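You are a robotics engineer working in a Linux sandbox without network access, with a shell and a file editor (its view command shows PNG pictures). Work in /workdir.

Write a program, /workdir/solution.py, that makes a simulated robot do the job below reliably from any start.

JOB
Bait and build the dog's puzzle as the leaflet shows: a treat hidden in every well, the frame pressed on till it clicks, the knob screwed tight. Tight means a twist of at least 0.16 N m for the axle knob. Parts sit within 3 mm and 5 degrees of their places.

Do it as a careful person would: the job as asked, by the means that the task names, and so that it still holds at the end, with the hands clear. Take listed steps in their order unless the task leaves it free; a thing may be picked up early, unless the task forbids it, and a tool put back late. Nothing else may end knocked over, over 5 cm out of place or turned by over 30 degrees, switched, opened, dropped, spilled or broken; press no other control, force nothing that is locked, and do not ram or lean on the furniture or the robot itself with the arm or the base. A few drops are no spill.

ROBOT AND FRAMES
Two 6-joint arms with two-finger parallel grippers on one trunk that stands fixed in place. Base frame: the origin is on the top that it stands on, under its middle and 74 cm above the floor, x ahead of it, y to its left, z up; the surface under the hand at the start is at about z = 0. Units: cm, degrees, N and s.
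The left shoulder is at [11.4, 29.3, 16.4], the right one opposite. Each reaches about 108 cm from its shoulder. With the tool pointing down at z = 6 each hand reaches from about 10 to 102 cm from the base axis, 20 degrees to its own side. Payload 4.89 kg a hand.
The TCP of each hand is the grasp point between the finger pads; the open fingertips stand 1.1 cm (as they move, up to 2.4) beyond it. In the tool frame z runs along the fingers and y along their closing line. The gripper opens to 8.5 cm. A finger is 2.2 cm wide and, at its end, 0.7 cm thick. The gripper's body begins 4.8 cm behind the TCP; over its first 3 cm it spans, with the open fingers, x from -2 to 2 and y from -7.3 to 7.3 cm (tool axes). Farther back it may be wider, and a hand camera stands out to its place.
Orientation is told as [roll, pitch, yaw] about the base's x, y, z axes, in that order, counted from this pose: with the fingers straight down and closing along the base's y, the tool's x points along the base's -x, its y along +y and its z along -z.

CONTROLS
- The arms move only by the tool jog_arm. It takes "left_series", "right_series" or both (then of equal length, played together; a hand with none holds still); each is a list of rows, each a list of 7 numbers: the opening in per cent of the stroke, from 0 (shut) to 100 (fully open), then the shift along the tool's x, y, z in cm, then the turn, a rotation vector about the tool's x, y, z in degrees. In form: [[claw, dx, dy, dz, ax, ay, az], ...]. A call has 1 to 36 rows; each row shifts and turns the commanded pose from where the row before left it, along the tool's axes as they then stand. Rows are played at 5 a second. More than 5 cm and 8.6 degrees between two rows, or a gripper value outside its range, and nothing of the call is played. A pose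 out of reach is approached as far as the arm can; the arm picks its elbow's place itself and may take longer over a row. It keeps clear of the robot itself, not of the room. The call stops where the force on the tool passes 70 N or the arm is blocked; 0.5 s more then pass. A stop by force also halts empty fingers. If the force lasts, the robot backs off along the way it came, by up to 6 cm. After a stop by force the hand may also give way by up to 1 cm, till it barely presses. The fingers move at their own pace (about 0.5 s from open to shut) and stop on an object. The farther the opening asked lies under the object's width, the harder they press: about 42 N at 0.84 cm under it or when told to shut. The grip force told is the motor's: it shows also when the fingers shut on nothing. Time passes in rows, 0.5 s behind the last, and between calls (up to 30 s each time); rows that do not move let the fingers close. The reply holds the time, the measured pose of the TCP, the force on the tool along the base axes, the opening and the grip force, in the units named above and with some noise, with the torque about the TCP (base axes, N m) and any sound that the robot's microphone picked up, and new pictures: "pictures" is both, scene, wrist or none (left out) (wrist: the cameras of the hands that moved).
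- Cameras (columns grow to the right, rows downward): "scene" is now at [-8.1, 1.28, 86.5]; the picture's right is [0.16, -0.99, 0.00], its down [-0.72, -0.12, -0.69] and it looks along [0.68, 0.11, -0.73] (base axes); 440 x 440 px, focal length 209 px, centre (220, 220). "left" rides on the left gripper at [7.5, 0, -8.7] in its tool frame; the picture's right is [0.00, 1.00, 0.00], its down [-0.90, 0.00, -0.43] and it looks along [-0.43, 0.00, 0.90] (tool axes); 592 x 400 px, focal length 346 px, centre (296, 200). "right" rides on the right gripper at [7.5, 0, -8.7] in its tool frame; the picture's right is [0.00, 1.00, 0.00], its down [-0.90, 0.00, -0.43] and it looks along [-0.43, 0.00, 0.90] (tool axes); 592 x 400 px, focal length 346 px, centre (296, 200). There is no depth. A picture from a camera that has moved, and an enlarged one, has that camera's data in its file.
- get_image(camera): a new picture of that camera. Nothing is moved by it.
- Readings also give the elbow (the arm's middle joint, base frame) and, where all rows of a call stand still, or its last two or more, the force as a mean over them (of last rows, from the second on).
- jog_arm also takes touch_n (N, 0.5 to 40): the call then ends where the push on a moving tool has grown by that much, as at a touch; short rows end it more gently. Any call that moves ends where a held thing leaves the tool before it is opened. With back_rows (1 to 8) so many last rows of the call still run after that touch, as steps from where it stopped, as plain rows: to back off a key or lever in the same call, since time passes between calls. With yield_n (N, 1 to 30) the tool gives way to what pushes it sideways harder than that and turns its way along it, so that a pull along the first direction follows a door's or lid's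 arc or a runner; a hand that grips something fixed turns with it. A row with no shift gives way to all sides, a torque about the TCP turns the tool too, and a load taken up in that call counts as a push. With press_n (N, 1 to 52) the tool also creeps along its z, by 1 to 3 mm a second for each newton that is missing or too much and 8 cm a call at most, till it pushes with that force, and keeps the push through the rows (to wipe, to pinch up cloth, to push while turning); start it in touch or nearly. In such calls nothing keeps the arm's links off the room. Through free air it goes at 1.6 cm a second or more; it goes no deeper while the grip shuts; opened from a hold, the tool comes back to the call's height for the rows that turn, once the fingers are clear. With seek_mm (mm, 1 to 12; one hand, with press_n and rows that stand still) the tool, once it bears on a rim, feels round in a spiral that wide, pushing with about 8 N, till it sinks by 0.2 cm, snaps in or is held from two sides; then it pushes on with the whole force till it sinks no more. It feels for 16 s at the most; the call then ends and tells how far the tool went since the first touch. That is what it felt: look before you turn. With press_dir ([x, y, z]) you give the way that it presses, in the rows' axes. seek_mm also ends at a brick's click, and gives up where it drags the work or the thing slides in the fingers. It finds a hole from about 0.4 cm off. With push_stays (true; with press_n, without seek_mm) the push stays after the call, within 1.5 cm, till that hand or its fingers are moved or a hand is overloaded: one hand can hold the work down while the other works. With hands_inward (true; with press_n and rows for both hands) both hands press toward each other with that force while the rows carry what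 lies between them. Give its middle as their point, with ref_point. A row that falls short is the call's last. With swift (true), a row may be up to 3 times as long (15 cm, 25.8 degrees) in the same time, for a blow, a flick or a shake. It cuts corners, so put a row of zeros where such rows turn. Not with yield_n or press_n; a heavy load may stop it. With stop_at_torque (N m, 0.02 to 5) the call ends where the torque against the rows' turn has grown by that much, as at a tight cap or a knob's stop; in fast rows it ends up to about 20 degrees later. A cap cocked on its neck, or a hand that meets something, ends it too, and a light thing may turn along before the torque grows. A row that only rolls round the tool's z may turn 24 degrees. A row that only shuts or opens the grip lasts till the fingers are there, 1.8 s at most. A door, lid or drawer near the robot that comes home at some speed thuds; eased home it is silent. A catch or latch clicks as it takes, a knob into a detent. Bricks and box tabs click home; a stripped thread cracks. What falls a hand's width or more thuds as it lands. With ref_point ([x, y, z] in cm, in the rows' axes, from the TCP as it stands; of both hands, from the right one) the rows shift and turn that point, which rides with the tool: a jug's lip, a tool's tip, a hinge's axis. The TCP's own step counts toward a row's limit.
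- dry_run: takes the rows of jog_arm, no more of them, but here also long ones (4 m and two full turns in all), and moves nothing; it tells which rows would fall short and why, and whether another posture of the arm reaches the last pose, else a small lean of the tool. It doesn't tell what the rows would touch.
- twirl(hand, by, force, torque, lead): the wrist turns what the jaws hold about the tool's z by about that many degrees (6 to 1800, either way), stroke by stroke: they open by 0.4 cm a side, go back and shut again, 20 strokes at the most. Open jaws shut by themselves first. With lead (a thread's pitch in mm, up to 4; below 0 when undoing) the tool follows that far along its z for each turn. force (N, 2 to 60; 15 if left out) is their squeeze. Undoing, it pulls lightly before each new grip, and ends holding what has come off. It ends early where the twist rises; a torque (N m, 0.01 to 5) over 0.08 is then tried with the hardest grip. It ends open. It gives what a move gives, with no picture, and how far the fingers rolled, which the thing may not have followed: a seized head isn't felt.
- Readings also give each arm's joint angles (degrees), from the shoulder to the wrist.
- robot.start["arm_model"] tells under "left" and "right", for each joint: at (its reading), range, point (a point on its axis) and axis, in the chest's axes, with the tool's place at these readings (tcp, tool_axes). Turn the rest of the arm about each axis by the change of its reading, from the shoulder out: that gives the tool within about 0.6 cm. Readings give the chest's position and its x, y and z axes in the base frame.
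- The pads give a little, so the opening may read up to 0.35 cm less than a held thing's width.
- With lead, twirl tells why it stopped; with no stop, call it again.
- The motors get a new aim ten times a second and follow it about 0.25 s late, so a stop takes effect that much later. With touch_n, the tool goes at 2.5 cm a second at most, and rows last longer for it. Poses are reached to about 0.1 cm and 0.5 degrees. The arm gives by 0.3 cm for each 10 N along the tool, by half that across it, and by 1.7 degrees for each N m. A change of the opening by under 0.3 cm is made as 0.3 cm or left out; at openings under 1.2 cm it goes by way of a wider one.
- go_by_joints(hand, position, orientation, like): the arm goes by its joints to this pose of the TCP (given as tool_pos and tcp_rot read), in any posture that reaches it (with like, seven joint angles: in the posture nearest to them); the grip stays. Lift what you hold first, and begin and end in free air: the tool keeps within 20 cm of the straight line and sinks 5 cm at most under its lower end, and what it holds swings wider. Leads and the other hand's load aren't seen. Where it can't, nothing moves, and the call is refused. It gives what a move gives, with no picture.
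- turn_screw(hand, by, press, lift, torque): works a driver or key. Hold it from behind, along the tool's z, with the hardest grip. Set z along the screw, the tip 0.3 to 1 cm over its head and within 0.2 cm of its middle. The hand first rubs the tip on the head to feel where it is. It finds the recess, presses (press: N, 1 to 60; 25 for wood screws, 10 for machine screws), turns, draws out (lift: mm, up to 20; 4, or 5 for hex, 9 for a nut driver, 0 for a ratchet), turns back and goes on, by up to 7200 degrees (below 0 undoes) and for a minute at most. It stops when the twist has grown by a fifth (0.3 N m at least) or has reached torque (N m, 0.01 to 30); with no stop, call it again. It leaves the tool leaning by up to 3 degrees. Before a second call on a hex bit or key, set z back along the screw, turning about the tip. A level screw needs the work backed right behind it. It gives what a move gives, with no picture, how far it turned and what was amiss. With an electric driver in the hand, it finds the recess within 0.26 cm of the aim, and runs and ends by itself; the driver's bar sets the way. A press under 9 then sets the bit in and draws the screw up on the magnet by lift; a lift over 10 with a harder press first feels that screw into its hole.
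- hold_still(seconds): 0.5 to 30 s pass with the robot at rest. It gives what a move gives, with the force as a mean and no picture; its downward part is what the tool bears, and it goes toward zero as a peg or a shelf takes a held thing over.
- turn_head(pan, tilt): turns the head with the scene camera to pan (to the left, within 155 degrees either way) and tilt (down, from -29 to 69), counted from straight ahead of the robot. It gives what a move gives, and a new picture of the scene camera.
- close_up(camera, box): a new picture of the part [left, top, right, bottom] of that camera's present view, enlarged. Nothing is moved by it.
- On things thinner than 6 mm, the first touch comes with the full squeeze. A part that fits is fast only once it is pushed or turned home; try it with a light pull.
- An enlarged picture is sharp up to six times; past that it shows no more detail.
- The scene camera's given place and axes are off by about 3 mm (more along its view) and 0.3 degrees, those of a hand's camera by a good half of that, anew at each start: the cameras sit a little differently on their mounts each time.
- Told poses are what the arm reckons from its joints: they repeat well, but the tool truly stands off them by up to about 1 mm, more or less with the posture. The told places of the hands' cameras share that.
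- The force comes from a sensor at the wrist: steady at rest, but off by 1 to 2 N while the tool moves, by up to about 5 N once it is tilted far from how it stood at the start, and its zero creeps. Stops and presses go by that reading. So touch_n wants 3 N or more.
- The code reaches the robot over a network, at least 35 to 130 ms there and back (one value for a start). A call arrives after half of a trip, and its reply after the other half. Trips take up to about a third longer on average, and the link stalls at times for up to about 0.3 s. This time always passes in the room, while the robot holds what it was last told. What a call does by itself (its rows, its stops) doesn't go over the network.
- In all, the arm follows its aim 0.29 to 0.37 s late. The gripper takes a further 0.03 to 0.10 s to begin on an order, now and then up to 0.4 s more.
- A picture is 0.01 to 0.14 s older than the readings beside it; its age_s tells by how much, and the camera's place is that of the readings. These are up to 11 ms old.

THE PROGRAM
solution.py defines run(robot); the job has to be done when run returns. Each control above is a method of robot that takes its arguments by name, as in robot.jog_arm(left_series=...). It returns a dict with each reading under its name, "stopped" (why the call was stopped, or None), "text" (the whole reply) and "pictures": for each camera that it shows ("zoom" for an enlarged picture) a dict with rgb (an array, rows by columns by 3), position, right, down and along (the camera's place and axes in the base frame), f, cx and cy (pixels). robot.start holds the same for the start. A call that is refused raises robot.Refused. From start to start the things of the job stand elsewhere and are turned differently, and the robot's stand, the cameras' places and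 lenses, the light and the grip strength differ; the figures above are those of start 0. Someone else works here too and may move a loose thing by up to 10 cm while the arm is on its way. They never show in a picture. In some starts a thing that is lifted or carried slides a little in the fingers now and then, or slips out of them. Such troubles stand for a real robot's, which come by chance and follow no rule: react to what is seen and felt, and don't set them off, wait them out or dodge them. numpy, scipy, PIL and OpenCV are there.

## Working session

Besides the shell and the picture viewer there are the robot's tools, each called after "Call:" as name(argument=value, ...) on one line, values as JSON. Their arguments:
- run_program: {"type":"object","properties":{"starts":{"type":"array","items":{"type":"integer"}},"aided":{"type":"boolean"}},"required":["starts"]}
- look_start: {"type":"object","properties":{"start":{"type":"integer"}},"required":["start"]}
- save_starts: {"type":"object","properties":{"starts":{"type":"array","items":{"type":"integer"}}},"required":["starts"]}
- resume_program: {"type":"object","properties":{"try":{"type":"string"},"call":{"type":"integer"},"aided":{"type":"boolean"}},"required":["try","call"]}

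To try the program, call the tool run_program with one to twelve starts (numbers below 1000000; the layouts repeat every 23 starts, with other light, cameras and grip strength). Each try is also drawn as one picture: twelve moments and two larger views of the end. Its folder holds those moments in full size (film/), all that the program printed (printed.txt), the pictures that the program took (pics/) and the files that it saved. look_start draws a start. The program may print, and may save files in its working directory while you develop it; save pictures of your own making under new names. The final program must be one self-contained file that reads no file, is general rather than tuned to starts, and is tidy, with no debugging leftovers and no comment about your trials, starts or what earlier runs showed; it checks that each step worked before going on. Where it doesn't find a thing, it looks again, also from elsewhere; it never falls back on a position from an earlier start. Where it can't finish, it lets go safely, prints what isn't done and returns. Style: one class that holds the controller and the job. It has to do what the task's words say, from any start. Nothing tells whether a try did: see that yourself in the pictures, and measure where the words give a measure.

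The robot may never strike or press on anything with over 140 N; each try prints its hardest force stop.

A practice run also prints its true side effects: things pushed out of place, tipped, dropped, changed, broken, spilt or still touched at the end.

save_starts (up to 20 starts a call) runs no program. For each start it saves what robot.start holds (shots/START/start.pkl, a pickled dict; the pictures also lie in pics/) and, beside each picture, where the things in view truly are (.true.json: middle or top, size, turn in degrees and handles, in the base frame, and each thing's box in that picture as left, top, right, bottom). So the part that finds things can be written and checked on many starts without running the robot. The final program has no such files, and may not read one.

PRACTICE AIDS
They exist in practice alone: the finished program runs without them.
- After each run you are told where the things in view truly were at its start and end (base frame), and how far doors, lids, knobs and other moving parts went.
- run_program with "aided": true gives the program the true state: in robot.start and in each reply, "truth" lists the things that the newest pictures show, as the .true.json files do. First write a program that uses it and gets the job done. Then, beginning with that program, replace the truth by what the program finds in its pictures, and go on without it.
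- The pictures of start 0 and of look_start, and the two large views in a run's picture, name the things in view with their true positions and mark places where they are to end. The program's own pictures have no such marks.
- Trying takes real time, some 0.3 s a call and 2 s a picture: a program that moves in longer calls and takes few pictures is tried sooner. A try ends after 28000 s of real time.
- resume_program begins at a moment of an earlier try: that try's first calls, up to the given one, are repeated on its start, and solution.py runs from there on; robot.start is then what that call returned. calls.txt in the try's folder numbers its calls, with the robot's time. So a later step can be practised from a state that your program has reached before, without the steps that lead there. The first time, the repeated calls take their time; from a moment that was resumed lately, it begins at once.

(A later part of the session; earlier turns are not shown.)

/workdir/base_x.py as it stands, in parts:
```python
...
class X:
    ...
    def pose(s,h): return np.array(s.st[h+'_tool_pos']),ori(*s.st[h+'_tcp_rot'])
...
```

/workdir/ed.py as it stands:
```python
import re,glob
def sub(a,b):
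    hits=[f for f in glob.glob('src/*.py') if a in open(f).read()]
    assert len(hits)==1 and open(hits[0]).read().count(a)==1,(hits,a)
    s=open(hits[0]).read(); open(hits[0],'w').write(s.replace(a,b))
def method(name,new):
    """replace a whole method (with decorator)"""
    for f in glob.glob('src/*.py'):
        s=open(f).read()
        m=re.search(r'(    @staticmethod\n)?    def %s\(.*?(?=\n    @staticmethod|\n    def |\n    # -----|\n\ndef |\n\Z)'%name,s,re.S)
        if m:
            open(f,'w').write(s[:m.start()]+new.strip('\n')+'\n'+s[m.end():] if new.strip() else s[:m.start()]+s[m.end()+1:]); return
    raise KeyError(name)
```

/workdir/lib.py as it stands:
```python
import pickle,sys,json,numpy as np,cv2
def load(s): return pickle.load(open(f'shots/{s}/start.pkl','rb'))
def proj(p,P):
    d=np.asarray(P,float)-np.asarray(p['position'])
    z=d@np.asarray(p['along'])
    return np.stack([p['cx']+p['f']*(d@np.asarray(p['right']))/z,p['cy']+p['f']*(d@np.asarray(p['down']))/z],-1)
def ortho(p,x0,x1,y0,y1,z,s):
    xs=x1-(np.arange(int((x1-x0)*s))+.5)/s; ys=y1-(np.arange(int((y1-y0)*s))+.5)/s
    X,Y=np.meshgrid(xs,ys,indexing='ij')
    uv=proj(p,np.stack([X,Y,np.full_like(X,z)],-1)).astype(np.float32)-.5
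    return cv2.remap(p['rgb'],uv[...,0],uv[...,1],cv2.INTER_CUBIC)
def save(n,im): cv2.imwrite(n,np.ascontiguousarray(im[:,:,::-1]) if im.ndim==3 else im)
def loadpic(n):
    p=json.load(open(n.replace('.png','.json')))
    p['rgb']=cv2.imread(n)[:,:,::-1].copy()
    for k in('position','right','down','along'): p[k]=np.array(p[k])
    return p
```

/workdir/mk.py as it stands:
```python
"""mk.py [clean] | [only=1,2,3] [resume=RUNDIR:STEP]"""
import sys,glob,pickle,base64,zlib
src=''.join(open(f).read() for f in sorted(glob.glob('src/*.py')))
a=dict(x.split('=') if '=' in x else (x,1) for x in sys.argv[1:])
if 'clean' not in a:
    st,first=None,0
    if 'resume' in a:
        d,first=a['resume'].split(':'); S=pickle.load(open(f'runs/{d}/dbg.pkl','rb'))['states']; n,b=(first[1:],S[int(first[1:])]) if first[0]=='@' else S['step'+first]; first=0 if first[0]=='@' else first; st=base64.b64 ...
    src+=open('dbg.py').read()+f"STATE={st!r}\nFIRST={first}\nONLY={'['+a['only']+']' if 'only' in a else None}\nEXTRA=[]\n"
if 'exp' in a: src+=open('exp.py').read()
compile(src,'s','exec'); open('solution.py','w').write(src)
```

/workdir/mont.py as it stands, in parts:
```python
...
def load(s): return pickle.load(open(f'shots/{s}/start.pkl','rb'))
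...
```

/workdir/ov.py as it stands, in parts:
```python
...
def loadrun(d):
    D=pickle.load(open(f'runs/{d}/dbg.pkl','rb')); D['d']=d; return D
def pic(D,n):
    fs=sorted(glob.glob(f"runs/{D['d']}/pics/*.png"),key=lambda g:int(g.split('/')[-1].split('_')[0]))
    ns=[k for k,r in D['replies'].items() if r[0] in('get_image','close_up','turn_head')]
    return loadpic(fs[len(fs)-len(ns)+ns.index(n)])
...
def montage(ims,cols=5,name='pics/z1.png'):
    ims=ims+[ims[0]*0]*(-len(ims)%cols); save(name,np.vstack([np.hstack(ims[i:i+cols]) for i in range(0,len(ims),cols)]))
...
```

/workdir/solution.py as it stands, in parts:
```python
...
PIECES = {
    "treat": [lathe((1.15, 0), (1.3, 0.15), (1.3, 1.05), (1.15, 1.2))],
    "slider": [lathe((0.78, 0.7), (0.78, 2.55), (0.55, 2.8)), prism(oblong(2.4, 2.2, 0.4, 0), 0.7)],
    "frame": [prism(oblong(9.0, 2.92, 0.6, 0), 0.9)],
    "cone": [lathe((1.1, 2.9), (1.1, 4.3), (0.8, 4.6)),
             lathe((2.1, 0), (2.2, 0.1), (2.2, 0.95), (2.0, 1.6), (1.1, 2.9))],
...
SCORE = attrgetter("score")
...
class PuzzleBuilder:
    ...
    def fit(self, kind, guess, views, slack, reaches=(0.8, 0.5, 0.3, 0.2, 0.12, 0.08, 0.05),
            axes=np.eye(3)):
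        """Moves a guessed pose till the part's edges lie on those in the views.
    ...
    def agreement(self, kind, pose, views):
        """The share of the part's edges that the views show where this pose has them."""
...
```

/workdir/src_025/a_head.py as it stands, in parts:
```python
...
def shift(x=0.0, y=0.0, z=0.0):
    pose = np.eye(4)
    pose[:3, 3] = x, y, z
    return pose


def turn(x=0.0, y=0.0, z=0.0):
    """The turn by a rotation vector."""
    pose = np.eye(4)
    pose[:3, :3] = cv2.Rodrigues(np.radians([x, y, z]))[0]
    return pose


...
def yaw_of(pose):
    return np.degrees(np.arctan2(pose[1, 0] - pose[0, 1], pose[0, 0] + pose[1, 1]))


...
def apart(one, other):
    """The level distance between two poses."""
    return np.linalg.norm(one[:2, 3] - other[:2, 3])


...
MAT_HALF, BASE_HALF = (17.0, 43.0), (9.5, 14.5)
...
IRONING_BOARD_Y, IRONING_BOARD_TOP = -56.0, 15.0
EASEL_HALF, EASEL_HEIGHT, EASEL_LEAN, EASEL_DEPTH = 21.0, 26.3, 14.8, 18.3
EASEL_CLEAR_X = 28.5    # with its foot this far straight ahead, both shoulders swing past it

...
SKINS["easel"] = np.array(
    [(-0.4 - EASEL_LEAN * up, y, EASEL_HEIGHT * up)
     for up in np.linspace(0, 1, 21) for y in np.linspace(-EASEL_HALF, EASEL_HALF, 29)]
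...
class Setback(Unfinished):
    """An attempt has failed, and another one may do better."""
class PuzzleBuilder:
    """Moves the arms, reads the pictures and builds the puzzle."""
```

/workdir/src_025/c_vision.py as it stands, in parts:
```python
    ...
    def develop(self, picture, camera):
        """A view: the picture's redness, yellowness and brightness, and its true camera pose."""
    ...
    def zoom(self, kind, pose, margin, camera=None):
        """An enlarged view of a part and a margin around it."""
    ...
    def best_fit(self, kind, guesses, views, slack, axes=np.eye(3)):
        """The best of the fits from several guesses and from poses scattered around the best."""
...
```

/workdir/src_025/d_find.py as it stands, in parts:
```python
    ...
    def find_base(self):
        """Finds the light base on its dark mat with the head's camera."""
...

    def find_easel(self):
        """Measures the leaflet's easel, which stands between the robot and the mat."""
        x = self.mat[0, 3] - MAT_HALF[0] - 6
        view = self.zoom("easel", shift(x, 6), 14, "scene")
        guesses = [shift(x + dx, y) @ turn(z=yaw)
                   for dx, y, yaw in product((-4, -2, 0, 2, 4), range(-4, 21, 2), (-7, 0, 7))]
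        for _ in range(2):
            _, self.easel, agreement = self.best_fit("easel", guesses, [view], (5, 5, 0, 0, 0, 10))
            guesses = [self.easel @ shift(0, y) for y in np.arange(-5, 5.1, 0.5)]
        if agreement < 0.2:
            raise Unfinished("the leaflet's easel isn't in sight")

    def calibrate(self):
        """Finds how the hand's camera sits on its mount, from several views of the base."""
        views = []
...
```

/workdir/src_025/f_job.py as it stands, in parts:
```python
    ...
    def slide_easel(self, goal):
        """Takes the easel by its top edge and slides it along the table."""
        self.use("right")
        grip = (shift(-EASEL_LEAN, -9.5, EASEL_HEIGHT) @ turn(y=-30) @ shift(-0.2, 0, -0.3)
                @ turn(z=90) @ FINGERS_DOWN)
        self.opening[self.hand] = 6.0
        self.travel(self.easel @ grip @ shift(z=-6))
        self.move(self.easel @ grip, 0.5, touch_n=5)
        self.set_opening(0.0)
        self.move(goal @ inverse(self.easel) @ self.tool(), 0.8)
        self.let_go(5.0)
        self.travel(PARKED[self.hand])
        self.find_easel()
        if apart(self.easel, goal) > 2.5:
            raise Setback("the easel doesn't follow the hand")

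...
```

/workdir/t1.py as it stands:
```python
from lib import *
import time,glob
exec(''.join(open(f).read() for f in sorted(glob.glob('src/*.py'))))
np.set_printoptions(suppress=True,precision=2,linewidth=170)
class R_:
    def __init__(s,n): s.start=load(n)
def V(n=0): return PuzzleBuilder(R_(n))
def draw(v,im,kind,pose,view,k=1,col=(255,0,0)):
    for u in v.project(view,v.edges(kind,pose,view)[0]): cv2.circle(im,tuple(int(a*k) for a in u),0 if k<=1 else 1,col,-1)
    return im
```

```bash
cd /workdir && cat ov.py ov2.py
```

```text
"""ov.py RUN [from to] [callers]: overlay of fits"""
from t1 import *
def loadrun(d):
    D=pickle.load(open(f'runs/{d}/dbg.pkl','rb')); D['d']=d; return D
def pic(D,n):
    fs=sorted(glob.glob(f"runs/{D['d']}/pics/*.png"),key=lambda g:int(g.split('/')[-1].split('_')[0]))
    ns=[k for k,r in D['replies'].items() if r[0] in('get_image','close_up','turn_head')]
    return loadpic(fs[len(fs)-len(ns)+ns.index(n)])
def at(D,n):
    b=PuzzleBuilder.__new__(PuzzleBuilder); b.__dict__.update(pickle.loads(D['states'][n]))
    for k in('loose','placed','mistaken'): setattr(b,k,[Part(*p) for p in getattr(b,k)])
    if b.load: b.load=Load(*b.load)
    return b
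def viewat(D,n,cam=None):
    b=at(D,n); return b.develop(pic(D,n),cam or b.hand)
def montage(ims,cols=5,name='pics/z1.png'):
    ims=ims+[ims[0]*0]*(-len(ims)%cols); save(name,np.vstack([np.hstack(ims[i:i+cols]) for i in range(0,len(ims),cols)]))
def tile(D,n,cam,kind,pose,label,W=370):
    b=at(D,n); p=pic(D,n); view=b.develop(p,cam); k=min(W/p['rgb'].shape[1],W/1.48/p['rgb'].shape[0])
    im=p['rgb'].copy(); e=cv2.morphologyEx(view['free'],cv2.MORPH_GRADIENT,np.ones((2,2)))>0; im[e]=(0,160,255)
    im=cv2.resize(im,None,fx=k,fy=k,interpolation=cv2.INTER_AREA)
    for u in b.project(view,b.edges(kind,pose,view)[0]): cv2.circle(im,tuple(int((a*k-.5)*16) for a in u),10,(255,0,255) if kind in('treat','orange cup','yellow cup','lid','base','ring') else (0,255,0),-1,cv2.LINE_AA,4)
    c=np.zeros((int(W/1.48)+1,W,3),np.uint8); c[:im.shape[0],:im.shape[1]]=im; cv2.putText(c,f'{n} {label}',(3,13),0,.45,(0,255,255)); return c
if __name__=='__main__':
    import os; os.system('rm -f pics/z1.png'); ims=[]; lo,hi=map(int,sys.argv[2:4]); sel=sys.argv[4:]
    for d in sys.argv[1].split(','):
        D=loadrun(d)
        for who,kind,pose,views in D['fits']:
            if sel and not any(all(w in (who,kind) for w in q.split('+')) for q in sel): continue
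            ims+=[(D,v['n'],v['cam'],kind,pose,d[-7:]+' '+who) for v in views if lo<=v['n']<=hi]
    ims=ims[:30]; W,cols=(592,min(3,len(ims))) if len(ims)<=9 else (370,5)
    montage([tile(*i,W=W) for i in ims],cols)
"""ov2.py RUN:lo-hi[:kind] ... -> last fit per picture"""
from ov import *
out=[]
for a in sys.argv[1:]:
    d,r,*k=a.split(':'); lo,hi=map(int,r.split('-')); D=loadrun(d); ims=[]
    for who,kind,pose,views in D['fits']:
        if (kind in k if k else kind not in('base','mat')):
            ims+=[(v['n'],(D,v['n'],v['cam'],kind,pose,d[-7:]+' '+who)) for v in views if lo<=v['n']<=hi]
    out+=list(dict(ims).values())
out=out[:20]; montage([tile(*i) for i in out],min(4,len(out)))
Run 022 (27,44,49,51,52,55) debug build: all 6 OK, no side effects (took 4.3 h on the clock). Untested layouts w/ current code: 2,7,8,11,12,15,16,18,22
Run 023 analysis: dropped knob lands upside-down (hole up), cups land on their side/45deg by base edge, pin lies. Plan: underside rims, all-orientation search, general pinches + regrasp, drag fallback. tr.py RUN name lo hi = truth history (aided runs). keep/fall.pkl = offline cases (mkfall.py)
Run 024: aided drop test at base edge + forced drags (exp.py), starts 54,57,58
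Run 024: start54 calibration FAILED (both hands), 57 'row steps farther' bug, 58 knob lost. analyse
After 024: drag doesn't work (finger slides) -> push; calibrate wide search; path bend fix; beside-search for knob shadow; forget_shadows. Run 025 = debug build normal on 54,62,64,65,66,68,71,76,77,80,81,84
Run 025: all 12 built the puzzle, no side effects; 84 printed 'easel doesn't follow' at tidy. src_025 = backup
```

```bash
cd /workdir && mkdir -p keep && cat > t34.py <<'E'
from ov import *
out=[]
for d in sorted(glob.glob('runs/025_*')):
    d=d[5:]; D=loadrun(d)
    ns=sorted({v['n'] for who,kind,pose,views in D['fits'] if kind=='easel' for v in views})
    for n in ns[:5]: out.append((d,n,D['states'][n],pic(D,n)))
pickle.dump(out,open('keep/easel025.pkl','wb')); print(len(out))
E
python3 t34.py; python3 ov2.py 025_start84:0-50:easel 025_start84:1260-1300:easel 025_start64:0-2000:easel; python3 - <<'E'
import pickle
D=pickle.load(open('/workdir/runs/025_start84/dbg.pkl','rb'))
for n in list(range(34,45))+list(range(1255,1267)):
    name,k,r=D['replies'][n]
    if 'right_tool_pos' in r: print(n,name,k,r['right_tool_pos'],r['right_tcp_rot'],r['right_contact_force'],r['right_width'],r['right_finger_force'],r['stopped'],r.get('heard'))
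E
```

```text
35
35 jog_arm {} [10.67, -0.06, 34.97] [-30.0, 0.2, 86.4] [0.7, -0.5, 1.7] 6.04 0.1 None None
36 jog_arm {} [10.58, -0.27, 31.11] [-30.2, 0.2, 87.0] [0.1, -0.3, 1.8] 6.04 0.0 None None
37 jog_arm {'touch_n': 5} [13.54, -0.43, 25.91] [-30.0, -0.3, 86.9] [-0.1, -0.3, 1.6] 6.04 0.0 None None
38 jog_arm {} [13.52, -0.46, 26.06] [-30.1, -0.3, 87.0] [-1.4, -1.5, 5.2] 0.27 41.1 None None
39 jog_arm {} [13.57, -8.56, 26.03] [-30.1, -0.3, 87.0] [0.4, 3.1, 6.7] 0.27 41.7 None None
40 jog_arm {} [13.55, -8.59, 26.0] [-30.0, -0.3, 87.1] [0.1, -0.1, 1.1] 5.32 0.0 None None
41 jog_arm {} [11.37, -8.51, 29.81] [-30.0, -0.3, 87.1] [0.5, -0.4, 0.7] 5.32 0.1 None None
42 jog_arm {} [11.36, -8.56, 34.04] [-30.0, -0.4, 86.7] [0.1, 0.0, 1.0] 5.32 0.0 None None
43 jog_arm {} [36.05, -31.92, 33.95] [0.1, 0.4, 0.0] [-0.2, -0.2, 0.4] 5.32 0.1 None None
44 hold_still {'seconds': 0.5} [36.06, -31.92, 33.94] [0.0, 0.4, 0.1] [0.0, -0.1, 0.4] 5.32 0.1 None None
1255 jog_arm {} [53.62, 7.12, 33.96] [-0.1, -0.2, 29.9] [-0.5, -0.1, 0.0] 8.51 0.0 None None
1256 jog_arm {} [35.92, -31.97, 33.91] [0.2, -0.1, 0.3] [0.3, 0.4, 0.0] 8.51 0.1 None None
1257 jog_arm {} [9.16, -8.24, 33.93] [-30.0, 0.0, 86.6] [0.6, 0.2, 1.2] 6.04 0.1 None None
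1258 jog_arm {} [9.02, -8.35, 31.05] [-30.0, -0.1, 86.6] [0.5, -0.2, 1.4] 6.04 0.0 None None
1259 jog_arm {'touch_n': 5} [12.0, -8.51, 26.01] [-29.9, 0.4, 87.1] [0.1, 0.2, 1.0] 6.04 0.0 None None
1260 jog_arm {} [12.06, -8.53, 26.1] [-30.2, 0.0, 86.6] [2.9, -0.1, 3.4] 0.3 41.3 None None
1261 jog_arm {} [13.46, -0.48, 26.04] [-30.0, 0.2, 86.8] [-1.2, -2.6, 5.8] 0.27 41.6 None None
1262 jog_arm {} [13.46, -0.47, 26.01] [-30.0, 0.2, 86.8] [0.0, -0.4, 1.3] 5.32 0.0 None None
1263 jog_arm {} [11.32, -0.3, 29.95] [-30.0, 0.2, 86.8] [0.7, 0.0, 0.6] 5.32 0.0 None None
1264 jog_arm {} [11.31, -0.31, 33.97] [-30.0, 0.2, 86.8] [0.4, 0.1, 0.9] 5.32 0.0 None None
1265 jog_arm {} [36.07, -31.94, 33.97] [0.2, 0.1, 0.2] [-0.4, 0.6, 0.2] 5.32 0.1 None None
1266 hold_still {'seconds': 0.5} [36.07, -31.93, 33.92] [0.2, 0.0, 0.1] [0.1, 0.9, -0.1] 5.32 0.0 None None
```

View /workdir/pics/z1.png

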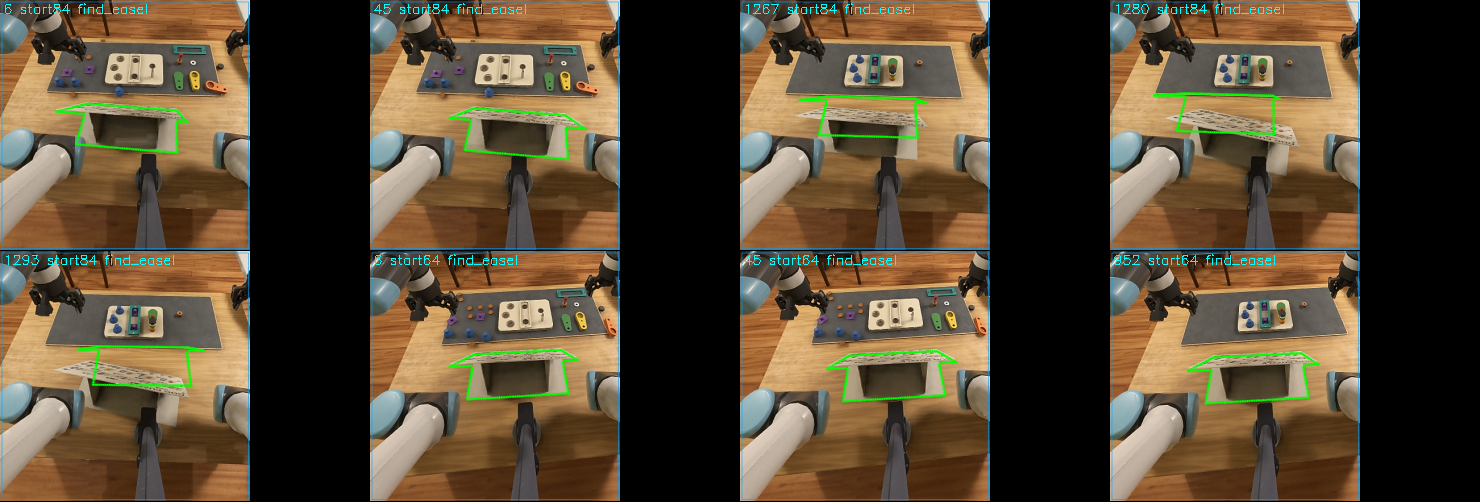

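```bash
cd /workdir && python3 mk.py && cat > t35.py <<'E'
from ov import *
C=pickle.load(open('keep/easel025.pkl','rb'))
def mk(st):
    b=PuzzleBuilder.__new__(PuzzleBuilder); b.__dict__.update(pickle.loads(st)); return b
if __name__=='__main__':
  for d,n,st,p in C:
    b=mk(st); v=b.develop(p,'scene'); x=b.mat[0,3]-MAT_HALF[0]-6; out=[]
    for dx in (-6,-4,-2,0,2,4):
        r=b.best_fit('easel',[shift(x+dx,y)@turn(z=yaw) for y,yaw in product(range(-4,21,2),(-7,0,7))],[v],(5,5,0,0,0,10))
        out.append('%.1f %.1f y%.0f s%.2f'%(*r.pose[:2,3],yaw_of(r.pose),r.score))
    print(d[-2:],n,'edge %.1f'%(x+6),' | '.join(out))
  ims=[cv2.resize(p['rgb'],(800,800)) for d,n,st,p in C if (d[-2:],n) in (('84',1267),('80',6))]
  montage(ims,2)
E
python3 t35.py
```

```text
54 6 edge 37.3 26.5 12.0 y12 s0.34 | 26.7 -1.9 y0 s0.36 | 30.3 9.9 y2 s0.51 | 30.7 9.5 y-0 s0.63 | 30.7 9.6 y0 s0.63 | 35.6 16.0 y-6 s0.36
54 45 edge 37.3 24.8 10.9 y8 s0.31 | 26.7 -0.1 y0 s0.44 | 29.2 -0.1 y0 s0.43 | 30.8 0.1 y1 s0.56 | 30.7 -0.0 y1 s0.65 | 38.2 7.3 y1 s0.49
54 1041 edge 37.2 24.4 10.9 y8 s0.31 | 27.1 8.3 y6 s0.32 | 30.1 9.9 y2 s0.48 | 30.5 9.5 y0 s0.63 | 30.5 9.5 y1 s0.62 | 35.6 16.0 y-6 s0.36
62 6 edge 36.3 24.4 12.1 y-1 s0.35 | 27.5 11.9 y-2 s0.53 | 28.7 11.8 y-2 s0.60 | 28.7 11.8 y-2 s0.60 | 30.6 13.0 y4 s0.37 | 34.9 4.2 y7 s0.35
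62 45 edge 36.1 22.7 0.2 y-1 s0.40 | 27.6 0.1 y-1 s0.61 | 27.6 0.1 y-1 s0.61 | 27.6 0.1 y-1 s0.61 | 31.9 0.1 y-1 s0.30 | 34.6 3.7 y-8 s0.34
62 1067 edge 36.2 23.0 11.9 y-2 s0.41 | 27.9 12.0 y-2 s0.48 | 27.9 11.8 y-1 s0.52 | 29.0 11.7 y-2 s0.57 | 31.9 13.6 y7 s0.32 | 37.2 12.1 y0 s0.59
64 6 edge 35.7 24.8 13.2 y13 s0.34 | 25.3 2.9 y-1 s0.41 | 28.5 2.9 y-1 s0.46 | 29.6 2.8 y-1 s0.67 | 29.8 11.3 y-1 s0.52 | 33.7 -3.4 y8 s0.34
64 45 edge 35.6 23.5 -4.8 y-1 s0.39 | 25.6 0.2 y-1 s0.43 | 28.4 -1.5 y-1 s0.53 | 28.4 0.1 y-1 s0.66 | 29.0 0.7 y1 s0.50 | 33.9 7.4 y-7 s0.34
64 952 edge 36.0 23.6 2.9 y-2 s0.39 | 25.7 2.9 y-1 s0.42 | 28.5 5.0 y-2 s0.54 | 28.4 2.8 y-2 s0.66 | 29.0 3.3 y1 s0.48 | 34.3 9.8 y-7 s0.35
65 6 edge 35.8 24.7 -0.3 y-5 s0.28 | 27.1 -0.5 y-5 s0.45 | 27.1 -0.5 y-5 s0.45 | 30.1 -0.7 y-5 s0.61 | 31.1 -0.8 y-5 s0.61 | 34.1 -4.1 y7 s0.38
66 6 edge 36.2 24.1 18.7 y-3 s0.40 | 27.9 10.4 y-1 s0.46 | 28.2 10.2 y-3 s0.56 | 29.3 10.1 y-3 s0.56 | 30.9 10.9 y2 s0.42 | 35.3 9.1 y-5 s0.44
66 44 edge 36.0 23.2 0.3 y-3 s0.45 | 27.7 0.1 y-3 s0.63 | 27.7 0.2 y-2 s0.62 | 28.8 0.1 y-3 s0.60 | 31.8 7.4 y-1 s0.31 | 34.2 4.0 y-9 s0.35
66 1018 edge 36.0 24.1 11.6 y10 s0.34 | 27.4 10.0 y-3 s0.55 | 27.4 10.0 y-3 s0.55 | 28.5 9.9 y-3 s0.60 | 31.8 10.1 y-1 s0.33 | 34.6 4.1 y7 s0.36
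68 6 edge 36.1 23.8 -2.5 y6 s0.37 | 27.0 1.6 y6 s0.49 | 28.0 1.6 y6 s0.62 | 29.7 -4.4 y6 s0.41 | 30.7 4.3 y18 s0.37 | 34.6 2.8 y8 s0.40
68 45 edge 36.0 23.6 -4.6 y6 s0.37 | 26.5 12.0 y7 s0.44 | 28.9 0.2 y6 s0.61 | 28.1 -2.0 y6 s0.49 | 31.7 -1.0 y-2 s0.33 | 34.6 1.2 y8 s0.40
68 993 edge 36.0 25.2 1.0 y6 s0.46 | 27.3 1.3 y6 s0.58 | 28.4 1.4 y6 s0.64 | 30.0 0.5 y1 s0.35 | 31.8 8.2 y-1 s0.31 | 34.6 2.5 y8 s0.39
71 6 edge 36.1 24.8 9.7 y-7 s0.40 | 26.3 -0.2 y-7 s0.40 | 28.0 -0.4 y-7 s0.60 | 29.3 -0.5 y-7 s0.58 | 31.9 0.9 y1 s0.35 | 34.3 7.6 y-6 s0.37
71 45 edge 35.9 23.7 9.1 y-7 s0.44 | 26.8 0.9 y-4 s0.40 | 27.4 0.1 y-7 s0.59 | 28.7 0.0 y-7 s0.58 | 31.7 1.7 y2 s0.31 | 34.3 -1.9 y8 s0.36
76 6 edge 35.6 23.5 12.8 y0 s0.34 | 25.7 6.1 y8 s0.38 | 28.0 5.3 y1 s0.58 | 28.1 5.3 y1 s0.57 | 31.4 4.9 y-1 s0.32 | 33.6 10.4 y-7 s0.36
76 45 edge 35.8 24.3 -0.2 y1 s0.38 | 25.8 -0.3 y0 s0.45 | 27.4 -0.0 y1 s0.63 | 27.4 -0.0 y1 s0.63 | 31.5 8.3 y-0 s0.30 | 35.3 6.0 y1 s0.37
76 1131 edge 35.9 23.9 8.5 y1 s0.32 | 25.7 5.1 y0 s0.41 | 28.1 5.1 y0 s0.59 | 28.1 5.1 y0 s0.58 | 28.2 5.2 y1 s0.50 | 32.9 9.7 y-10 s0.37
77 6 edge 36.6 24.5 12.2 y11 s0.29 | 26.1 18.3 y-0 s0.39 | 29.9 10.0 y0 s0.55 | 31.1 9.9 y0 s0.55 | 33.9 11.9 y9 s0.36 | 34.9 3.9 y7 s0.34
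77 45 edge 36.0 23.0 10.0 y-2 s0.28 | 26.8 7.4 y0 s0.39 | 28.2 -0.2 y-1 s0.39 | 30.4 0.0 y0 s0.58 | 31.6 -0.1 y0 s0.58 | 34.3 1.4 y8 s0.37
77 961 edge 35.9 24.0 15.8 y-9 s0.24 | 27.0 18.2 y0 s0.39 | 27.0 19.7 y0 s0.36 | 30.5 10.0 y1 s0.53 | 31.8 9.9 y0 s0.56 | 33.7 11.3 y7 s0.41
80 6 edge 36.3 25.1 5.9 y5 s0.26 | 26.9 15.8 y-7 s0.25 | 29.3 16.2 y1 s0.47 | 29.3 16.2 y2 s0.46 | 33.8 16.2 y1 s0.60 | 33.8 16.1 y1 s0.60
80 45 edge 35.9 23.8 10.6 y7 s0.23 | 26.3 11.7 y10 s0.27 | 27.8 -0.1 y0 s0.32 | 29.5 0.1 y1 s0.46 | 32.8 0.1 y1 s0.63 | 33.9 0.1 y1 s0.65
80 927 edge 35.9 24.2 6.4 y7 s0.22 | 25.8 15.6 y-7 s0.21 | 27.9 15.9 y-0 s0.30 | 29.6 16.1 y1 s0.45 | 32.8 16.1 y1 s0.56 | 34.1 16.1 y1 s0.64
81 6 edge 35.7 23.3 15.9 y-8 s0.24 | 26.1 11.1 y1 s0.41 | 27.4 11.0 y-0 s0.40 | 30.8 11.2 y1 s0.60 | 30.8 11.2 y1 s0.61 | 33.6 13.0 y9 s0.37
81 66 edge 36.1 24.0 -1.3 y-6 s0.28 | 25.6 0.1 y1 s0.46 | 28.1 0.1 y1 s0.48 | 30.6 0.2 y1 s0.61 | 30.6 0.2 y1 s0.61 | 35.2 8.6 y0 s0.44
81 1270 edge 36.0 24.3 10.9 y1 s0.27 | 25.8 11.0 y1 s0.43 | 29.4 11.1 y1 s0.57 | 30.6 11.1 y1 s0.60 | 32.5 12.4 y7 s0.37 | 34.0 4.8 y8 s0.35
84 6 edge 35.3 24.1 9.9 y4 s0.30 | 24.6 8.5 y-3 s0.41 | 28.4 8.7 y-1 s0.47 | 28.9 8.2 y-3 s0.64 | 28.9 8.2 y-3 s0.63 | 33.2 8.8 y1 s0.41
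84 45 edge 35.8 24.2 0.0 y-5 s0.39 | 27.3 0.1 y-3 s0.65 | 27.3 0.1 y-3 s0.65 | 27.3 0.2 y-3 s0.65 | 31.9 6.1 y-8 s0.33 | 34.0 -1.1 y-7 s0.37
84 1267 edge 36.1 24.1 9.1 y0 s0.34 | 26.3 8.5 y-2 s0.43 | 28.4 8.0 y-4 s0.59 | 28.4 8.0 y-3 s0.59 | 32.3 6.8 y-8 s0.32 | 34.9 8.6 y-0 s0.45
84 1280 edge 36.1 23.8 6.6 y-10 s0.54 | 25.2 14.8 y-10 s0.48 | 28.1 6.3 y-8 s0.31 | 30.0 5.1 y3 s0.33 | 32.7 9.3 y7 s0.34 | 35.7 11.3 y-3 s0.50
84 1293 edge 36.1 24.1 8.9 y-10 s0.51 | 25.2 15.0 y-10 s0.47 | 29.1 6.9 y1 s0.34 | 30.6 4.0 y15 s0.34 | 32.6 9.4 y7 s0.34 | 34.9 6.0 y-0 s0.49
```

View /workdir/pics/z1.png

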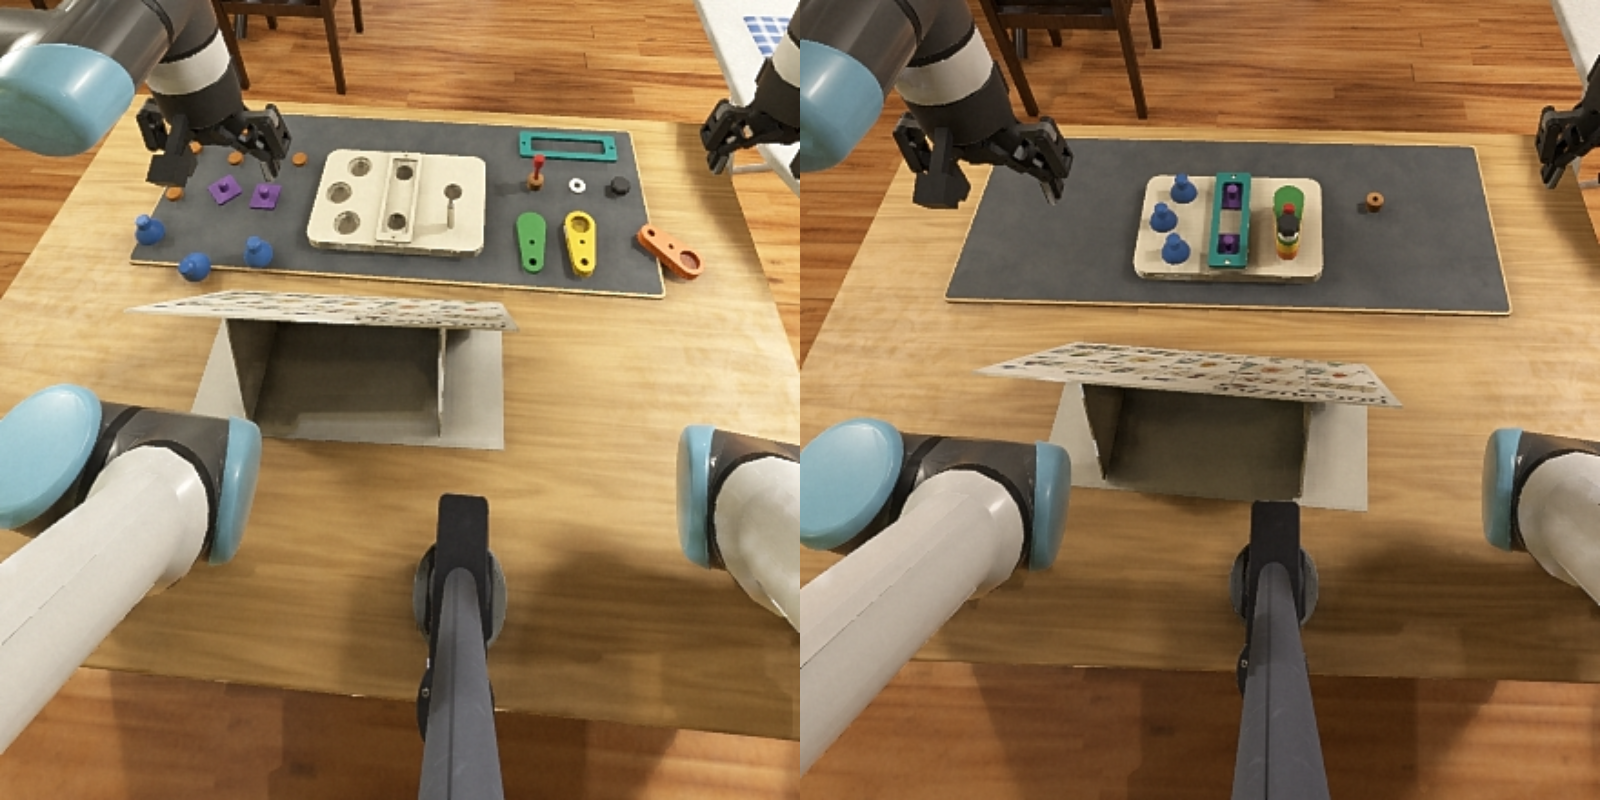

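```bash
cd /workdir && cat > t36.py <<'E'
from t35 import *
import solution as S
cases=[]
for d,n,st,p in C[:33]:
    b=mk(st); v=b.develop(p,'scene'); x=b.mat[0,3]-MAT_HALF[0]-6
    r=max((b.best_fit('easel',[shift(x+dx,y)@turn(z=yaw) for y,yaw in product(range(-4,21,2),(-7,0,7))],[v],(5,5,0,0,0,10)) for dx in (-2,0,2)),key=SCORE)
    cases.append([b,v,r.pose])
def setm(q):
    lean,h,dep,half,half2,z0,fx=q
    PIECES['easel'][:]=[np.array([(x,y,z) for x,z in((0,z0),(-lean,h)) for y in(-half,half)]),np.array([(x,y,0.2) for x in(fx,-dep) for y in(-half2,half2)])]
def score(q,upd=False):
    setm(q); t=0
    for c in cases:
        b,v,p=c; best=max(((b.agreement('easel',f,[v]),i,f) for i,f in enumerate(b.fit('easel',p@shift(dx),[v],(5,5,0,0,0,10),(0.8,0.5,0.3,0.2,0.1)) for dx in(-1,0,1))))
        t+=best[0]
        if upd: c[2]=best[2]
    return t/len(cases)
q=[14.8,26.3,18.3,21,21,0.4,-1]; s=score(q,True); print(s)
for i in (0,2,3,4):
    print(i,[(round(q[i]+d,1),round(score(q[:i]+[q[i]+d]+q[i+1:]),3)) for d in(-1.2,-.8,-.4,.4,.8,1.2)])
for step in(.8,.4,.2):
    for _ in range(2):
        for dq in ([1,0,0,0,0],[0,0,1,0,0],[1,0,1.4,0,0],[0,0,0,1,0],[0,0,0,0,1]):
            for sg in(1,-1):
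                r=list(np.array(q)+sg*step*np.array(dq+[0,0])); t=score(r)
                if t>s: q=r; s=score(q,True)
    print(step,np.round(q,2),s)
E
time python3 t36.py
```

```text
0.6135247236220758
0 [(13.6, 0.65), (14.0, 0.633), (14.4, 0.66), (15.2, 0.631), (15.6, 0.625), (16.0, 0.601)]
2 [(17.1, 0.593), (17.5, 0.6), (17.9, 0.603), (18.7, 0.608), (19.1, 0.667), (19.5, 0.782)]
3 [(19.8, 0.629), (20.2, 0.622), (20.6, 0.621), (21.4, 0.586), (21.8, 0.579), (22.2, 0.588)]
4 [(19.8, 0.477), (20.2, 0.492), (20.6, 0.541), (21.4, 0.549), (21.8, 0.53), (22.2, 0.488)]
0.8 [15.6 26.3 19.1 21.8 21.   0.4 -1. ] 0.6554522966739792
0.4 [15.6 26.3 19.5 21.4 21.   0.4 -1. ] 0.8115330949694924
0.2 [15.4 26.3 19.5 21.2 21.   0.4 -1. ] 0.8350811638080821
real	1m7.092s
user	1m5.151s
sys	0m0.193s
```

```bash
cd /workdir && python3 - <<'E'
from ed import *
sub("EASEL_HALF, EASEL_HEIGHT, EASEL_LEAN, EASEL_DEPTH = 21.0, 26.3, 14.8, 18.3\nEASEL_CLEAR_X = 28.5 ","EASEL_HALF, EASEL_HEIGHT, EASEL_LEAN, EASEL_DEPTH = 21.05, 26.3, 15.3, 19.5\nEASEL_CLEAR_X = 29.5 ")
sub("[(-0.4 - EASEL_LEAN * up, y, EASEL_HEIGHT * up)","[(-(EASEL_LEAN + 1) * up, y, EASEL_HEIGHT * up)")
method('find_easel','''
    def find_easel(self):
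        """Measures the leaflet's easel, which stands between the robot and the mat."""
        edge = self.mat[0, 3] - MAT_HALF[0]
        views, slack = [self.zoom("easel", shift(edge - 6, 6), 14, "scene")], (5, 5, 0, 0, 0, 10)
        rows = ([shift(edge - gap, y) @ turn(z=yaw) for y in range(-4, 21, 2) for yaw in (-7, 0, 7)]
                for gap in np.arange(1, 13, 1.5))
        rough = max((self.best_fit("easel", row, views, slack) for row in rows), key=SCORE)
        row = [rough.pose @ shift(0, y) for y in np.arange(-5, 5.1, 0.5)]
        _, easel, agreement = self.best_fit("easel", row, views, slack)
        if agreement < 0.4:
            raise Setback("the leaflet's easel isn't in sight")
        self.easel = easel
''')
E
python3 mk.py; cat > t37.py <<'E'
from t35 import *
for d,n,st,p in C:
    b=mk(st); v=b.develop(p,'scene'); b.zoom=lambda *a:v
    bf=b.best_fit; out=[]
    def f(*a):
        r=bf(*a); out.append(r); return r
    b.best_fit=f; t=time.time(); b.find_easel(); r=out[-1]
    print(d[-2:],n,'%.2f %.2f y%.1f s%.2f'%(*r.pose[:2,3],yaw_of(r.pose),r.score),'hits',sum(apart(o.pose,r.pose)<.5 for o in out[:-1]),'other %.2f'%max(o.score for o in out if apart(o.pose,r.pose)>1.5),'%.1f'%(time.time()-t))
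E
python3 t37.py; ls shots | wc -l; ls shots/100 shots/100/pics; grep -l easel t*.py e*.py
```

```text
54 6 31.85 9.59 y0.2 s0.80 hits 3 other 0.49 2.8
54 45 31.91 -0.00 y0.5 s0.83 hits 2 other 0.46 2.9
54 1041 31.64 9.56 y0.6 s0.80 hits 3 other 0.48 2.8
62 6 28.74 11.85 y-1.9 s0.80 hits 3 other 0.41 2.8
62 45 28.79 0.06 y-1.2 s0.86 hits 3 other 0.42 2.7
62 1067 29.07 11.79 y-1.6 s0.79 hits 3 other 0.45 3.0
64 6 30.82 2.75 y-1.4 s0.90 hits 3 other 0.46 2.9
64 45 29.63 0.08 y-1.5 s0.90 hits 3 other 0.46 2.7
64 952 29.61 2.72 y-1.5 s0.90 hits 3 other 0.51 2.6
65 6 31.20 -0.82 y-4.9 s0.89 hits 2 other 0.56 2.7
66 6 29.37 10.12 y-2.6 s0.79 hits 2 other 0.55 3.1
66 44 28.85 0.08 y-2.6 s0.85 hits 4 other 0.44 2.7
66 1018 28.57 9.96 y-2.7 s0.78 hits 4 other 0.44 2.7
68 6 29.15 1.65 y5.9 s0.80 hits 1 other 0.54 2.7
68 45 28.98 0.12 y6.2 s0.76 hits 3 other 0.54 2.7
68 993 28.43 1.35 y5.9 s0.78 hits 1 other 0.57 2.7
71 6 29.23 -0.51 y-6.9 s0.81 hits 2 other 0.59 2.8
71 45 28.67 0.05 y-6.9 s0.80 hits 1 other 0.56 2.7
76 6 28.19 5.44 y1.4 s0.81 hits 3 other 0.42 3.1
76 45 28.58 0.03 y1.2 s0.86 hits 3 other 0.41 2.9
76 1131 28.26 5.20 y0.8 s0.81 hits 2 other 0.51 3.3
77 6 31.09 9.99 y0.1 s0.76 hits 3 other 0.50 3.0
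77 45 31.61 0.05 y0.3 s0.80 hits 2 other 0.44 2.9
77 961 31.73 10.00 y0.4 s0.77 hits 1 other 0.46 3.0
80 6 33.77 16.17 y0.8 s0.81 hits 1 other 0.52 2.6
80 45 33.97 0.17 y1.2 s0.89 hits 3 other 0.47 3.3
80 927 34.02 16.15 y0.7 s0.80 hits 2 other 0.44 2.8
81 6 30.80 11.20 y0.7 s0.84 hits 3 other 0.50 2.7
81 66 30.59 0.22 y1.3 s0.91 hits 2 other 0.42 2.7
81 1270 30.61 11.11 y1.1 s0.84 hits 2 other 0.48 2.8
84 6 30.10 8.13 y-3.2 s0.85 hits 2 other 0.61 2.7
84 45 28.48 0.09 y-3.2 s0.89 hits 4 other 0.44 3.1
84 1267 28.47 8.13 y-3.3 s0.82 hits 1 other 0.55 3.4
84 1280 24.97 6.35 y-10.2 s0.83 hits 0 other 0.59 2.8
84 1293 24.92 6.46 y-9.9 s0.82 hits 0 other 0.62 2.9
67
shots/100:
pics
start.pkl

shots/100/pics:
000_left.json
000_left.png
000_left.true.json
000_right.json
000_right.png
000_right.true.json
000_scene.json
000_scene.png
000_scene.true.json
t15.py
t16.py
t2.py
t21.py
t22.py
t31.py
t32.py
t34.py
t35.py
t36.py
t37.py
t6.py
t7.py
e2.py
e4.py
```

```bash
cd /workdir && python3 - <<'E'
from ed import *
sub("for gap in np.arange(1, 13, 1.5))","for gap in range(1, 14))")
E
python3 mk.py; cat t1.py; cat t32.py; python3 -c "
import json;print([t for t in json.load(open('shots/100/pics/000_scene.true.json')) if 'leaf' in str(t)] )" | cut -c1-800
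```

```text
from lib import *
import time,glob
exec(''.join(open(f).read() for f in sorted(glob.glob('src/*.py'))))
np.set_printoptions(suppress=True,precision=2,linewidth=170)
class R_:
    def __init__(s,n): s.start=load(n)
def V(n=0): return PuzzleBuilder(R_(n))
def draw(v,im,kind,pose,view,k=1,col=(255,0,0)):
    for u in v.project(view,v.edges(kind,pose,view)[0]): cv2.circle(im,tuple(int(a*k) for a in u),0 if k<=1 else 1,col,-1)
    return im
from ov import *
import re,os
for d in sorted(os.listdir('runs')):
    if d<'017' or not os.path.exists(f'runs/{d}/dbg.pkl'): continue
    D=loadrun(d)
    bs=[f for f in D['fits'] if f[1]=='base']; es=[f for f in D['fits'] if f[1]=='easel']
    if not bs or not es: continue
    b0=bs[0][2]; b1=bs[len(bs)//3][2]
    tr=None
    for n in sorted(D['replies'])[:8]:
        for t in D['replies'][n][2].get('truth') or []:
            if 'leaflet' in t['name']: tr=t['centre']
    s=int(d.split('start')[1])%23
    import json
    T=json.load(open(glob.glob(f'shots/{s}/**/*scene*.true.json',recursive=True)[0]))
    T=T if isinstance(T,list) else T.get('things',T)
    tr=tr or next((t['centre'] for t in T if 'leaflet' in t['name']),None)
    E=pickle.load(open('easels.pkl','rb'))
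    print(d,"base err",np.round((b0-b1)[:2,3],2),"easel",np.round(es[0][2][:2,3],2), E.get(s) if isinstance(E,dict) else E[s])
[]
```

```bash
cd /workdir && cat > t38.py <<'E'
from t1 import *
import os
for s in sorted(map(int,os.listdir('shots')))[::2]:
    b=V(s); v=b.wide['scene']; b.look=lambda *a:v; b.zoom=lambda *a:v; b.call=lambda *a,**k:None
    try: b.find_base()
    except Exception as e: print(s,'nobase'); continue
    bf=b.best_fit; out=[]
    def f(*a):
        r=bf(*a); out.append(r); return r
    b.best_fit=f; b.find_easel(); r=out[-1]
    print(s,s%23,'%.2f %.2f y%.1f s%.2f'%(*r.pose[:2,3],yaw_of(r.pose),r.score),'gap %.1f'%(b.mat[0,3]-17-r.pose[0,3]),'hits',sum(apart(o.pose,r.pose)<.5 for o in out[:-1]),'other %.2f'%max(o.score for o in out if apart(o.pose,r.pose)>1.5))
E
python3 t38.py
```

```text
0 0 32.86 2.47 y0.4 s0.88 gap 4.2 hits 5 other 0.47
2 2 29.35 -0.21 y-6.6 s0.93 gap 7.0 hits 3 other 0.66
4 4 26.83 0.53 y1.8 s0.88 gap 4.5 hits 5 other 0.45
6 6 30.24 3.75 y-1.3 s0.90 gap 7.1 hits 6 other 0.47
8 8 30.31 9.34 y0.3 s0.84 gap 6.0 hits 6 other 0.51
10 10 30.11 6.27 y3.5 s0.89 gap 6.6 hits 5 other 0.58
12 12 31.02 11.19 y0.5 s0.81 gap 5.5 hits 5 other 0.53
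14 14 32.38 14.41 y-2.4 s0.76 gap 4.5 hits 4 other 0.57
16 16 28.31 12.39 y-1.9 s0.79 gap 8.1 hits 5 other 0.52
18 18 31.18 2.67 y-1.3 s0.89 gap 5.2 hits 5 other 0.54
20 20 28.94 9.97 y-2.2 s0.83 gap 7.4 hits 5 other 0.60
22 22 28.62 1.17 y6.3 s0.89 gap 7.6 hits 3 other 0.62
54 8 31.85 9.55 y0.2 s0.82 gap 6.1 hits 5 other 0.49
81 12 30.80 11.13 y0.8 s0.84 gap 5.5 hits 6 other 0.49
100 8 30.55 9.74 y0.3 s0.78 gap 6.3 hits 5 other 0.48
102 10 29.36 5.97 y4.1 s0.84 gap 6.6 hits 7 other 0.45
104 12 30.82 10.60 y0.6 s0.83 gap 5.7 hits 4 other 0.62
106 14 31.68 14.56 y-2.1 s0.75 gap 4.6 hits 4 other 0.60
108 16 27.87 12.24 y-2.1 s0.77 gap 8.2 hits 5 other 0.48
110 18 31.08 2.35 y-1.7 s0.91 gap 5.1 hits 5 other 0.46
112 20 29.12 10.07 y-2.6 s0.88 gap 7.3 hits 5 other 0.65
114 22 28.94 1.20 y5.7 s0.89 gap 7.6 hits 4 other 0.61
116 1 27.43 9.94 y-1.5 s0.81 gap 8.7 hits 4 other 0.48
118 3 29.53 3.67 y-1.8 s0.90 gap 5.9 hits 5 other 0.46
120 5 28.86 -0.56 y-1.2 s0.85 gap 8.3 hits 6 other 0.49
122 7 28.45 6.17 y1.0 s0.80 gap 8.3 hits 4 other 0.50
124 9 29.05 1.38 y0.2 s0.84 gap 8.0 hits 5 other 0.49
126 nobase
128 13 30.27 11.68 y-2.6 s0.83 gap 6.2 hits 5 other 0.48
130 15 31.00 8.01 y-2.9 s0.84 gap 5.7 hits 5 other 0.50
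132 17 28.59 0.35 y-8.2 s0.85 gap 8.7 hits 2 other 0.58
134 19 30.66 -0.66 y-4.5 s0.90 gap 5.2 hits 4 other 0.48
136 21 32.35 -0.83 y-5.4 s0.84 gap 4.3 hits 3 other 0.59
138 0 32.44 2.46 y0.7 s0.87 gap 4.1 hits 4 other 0.47
```

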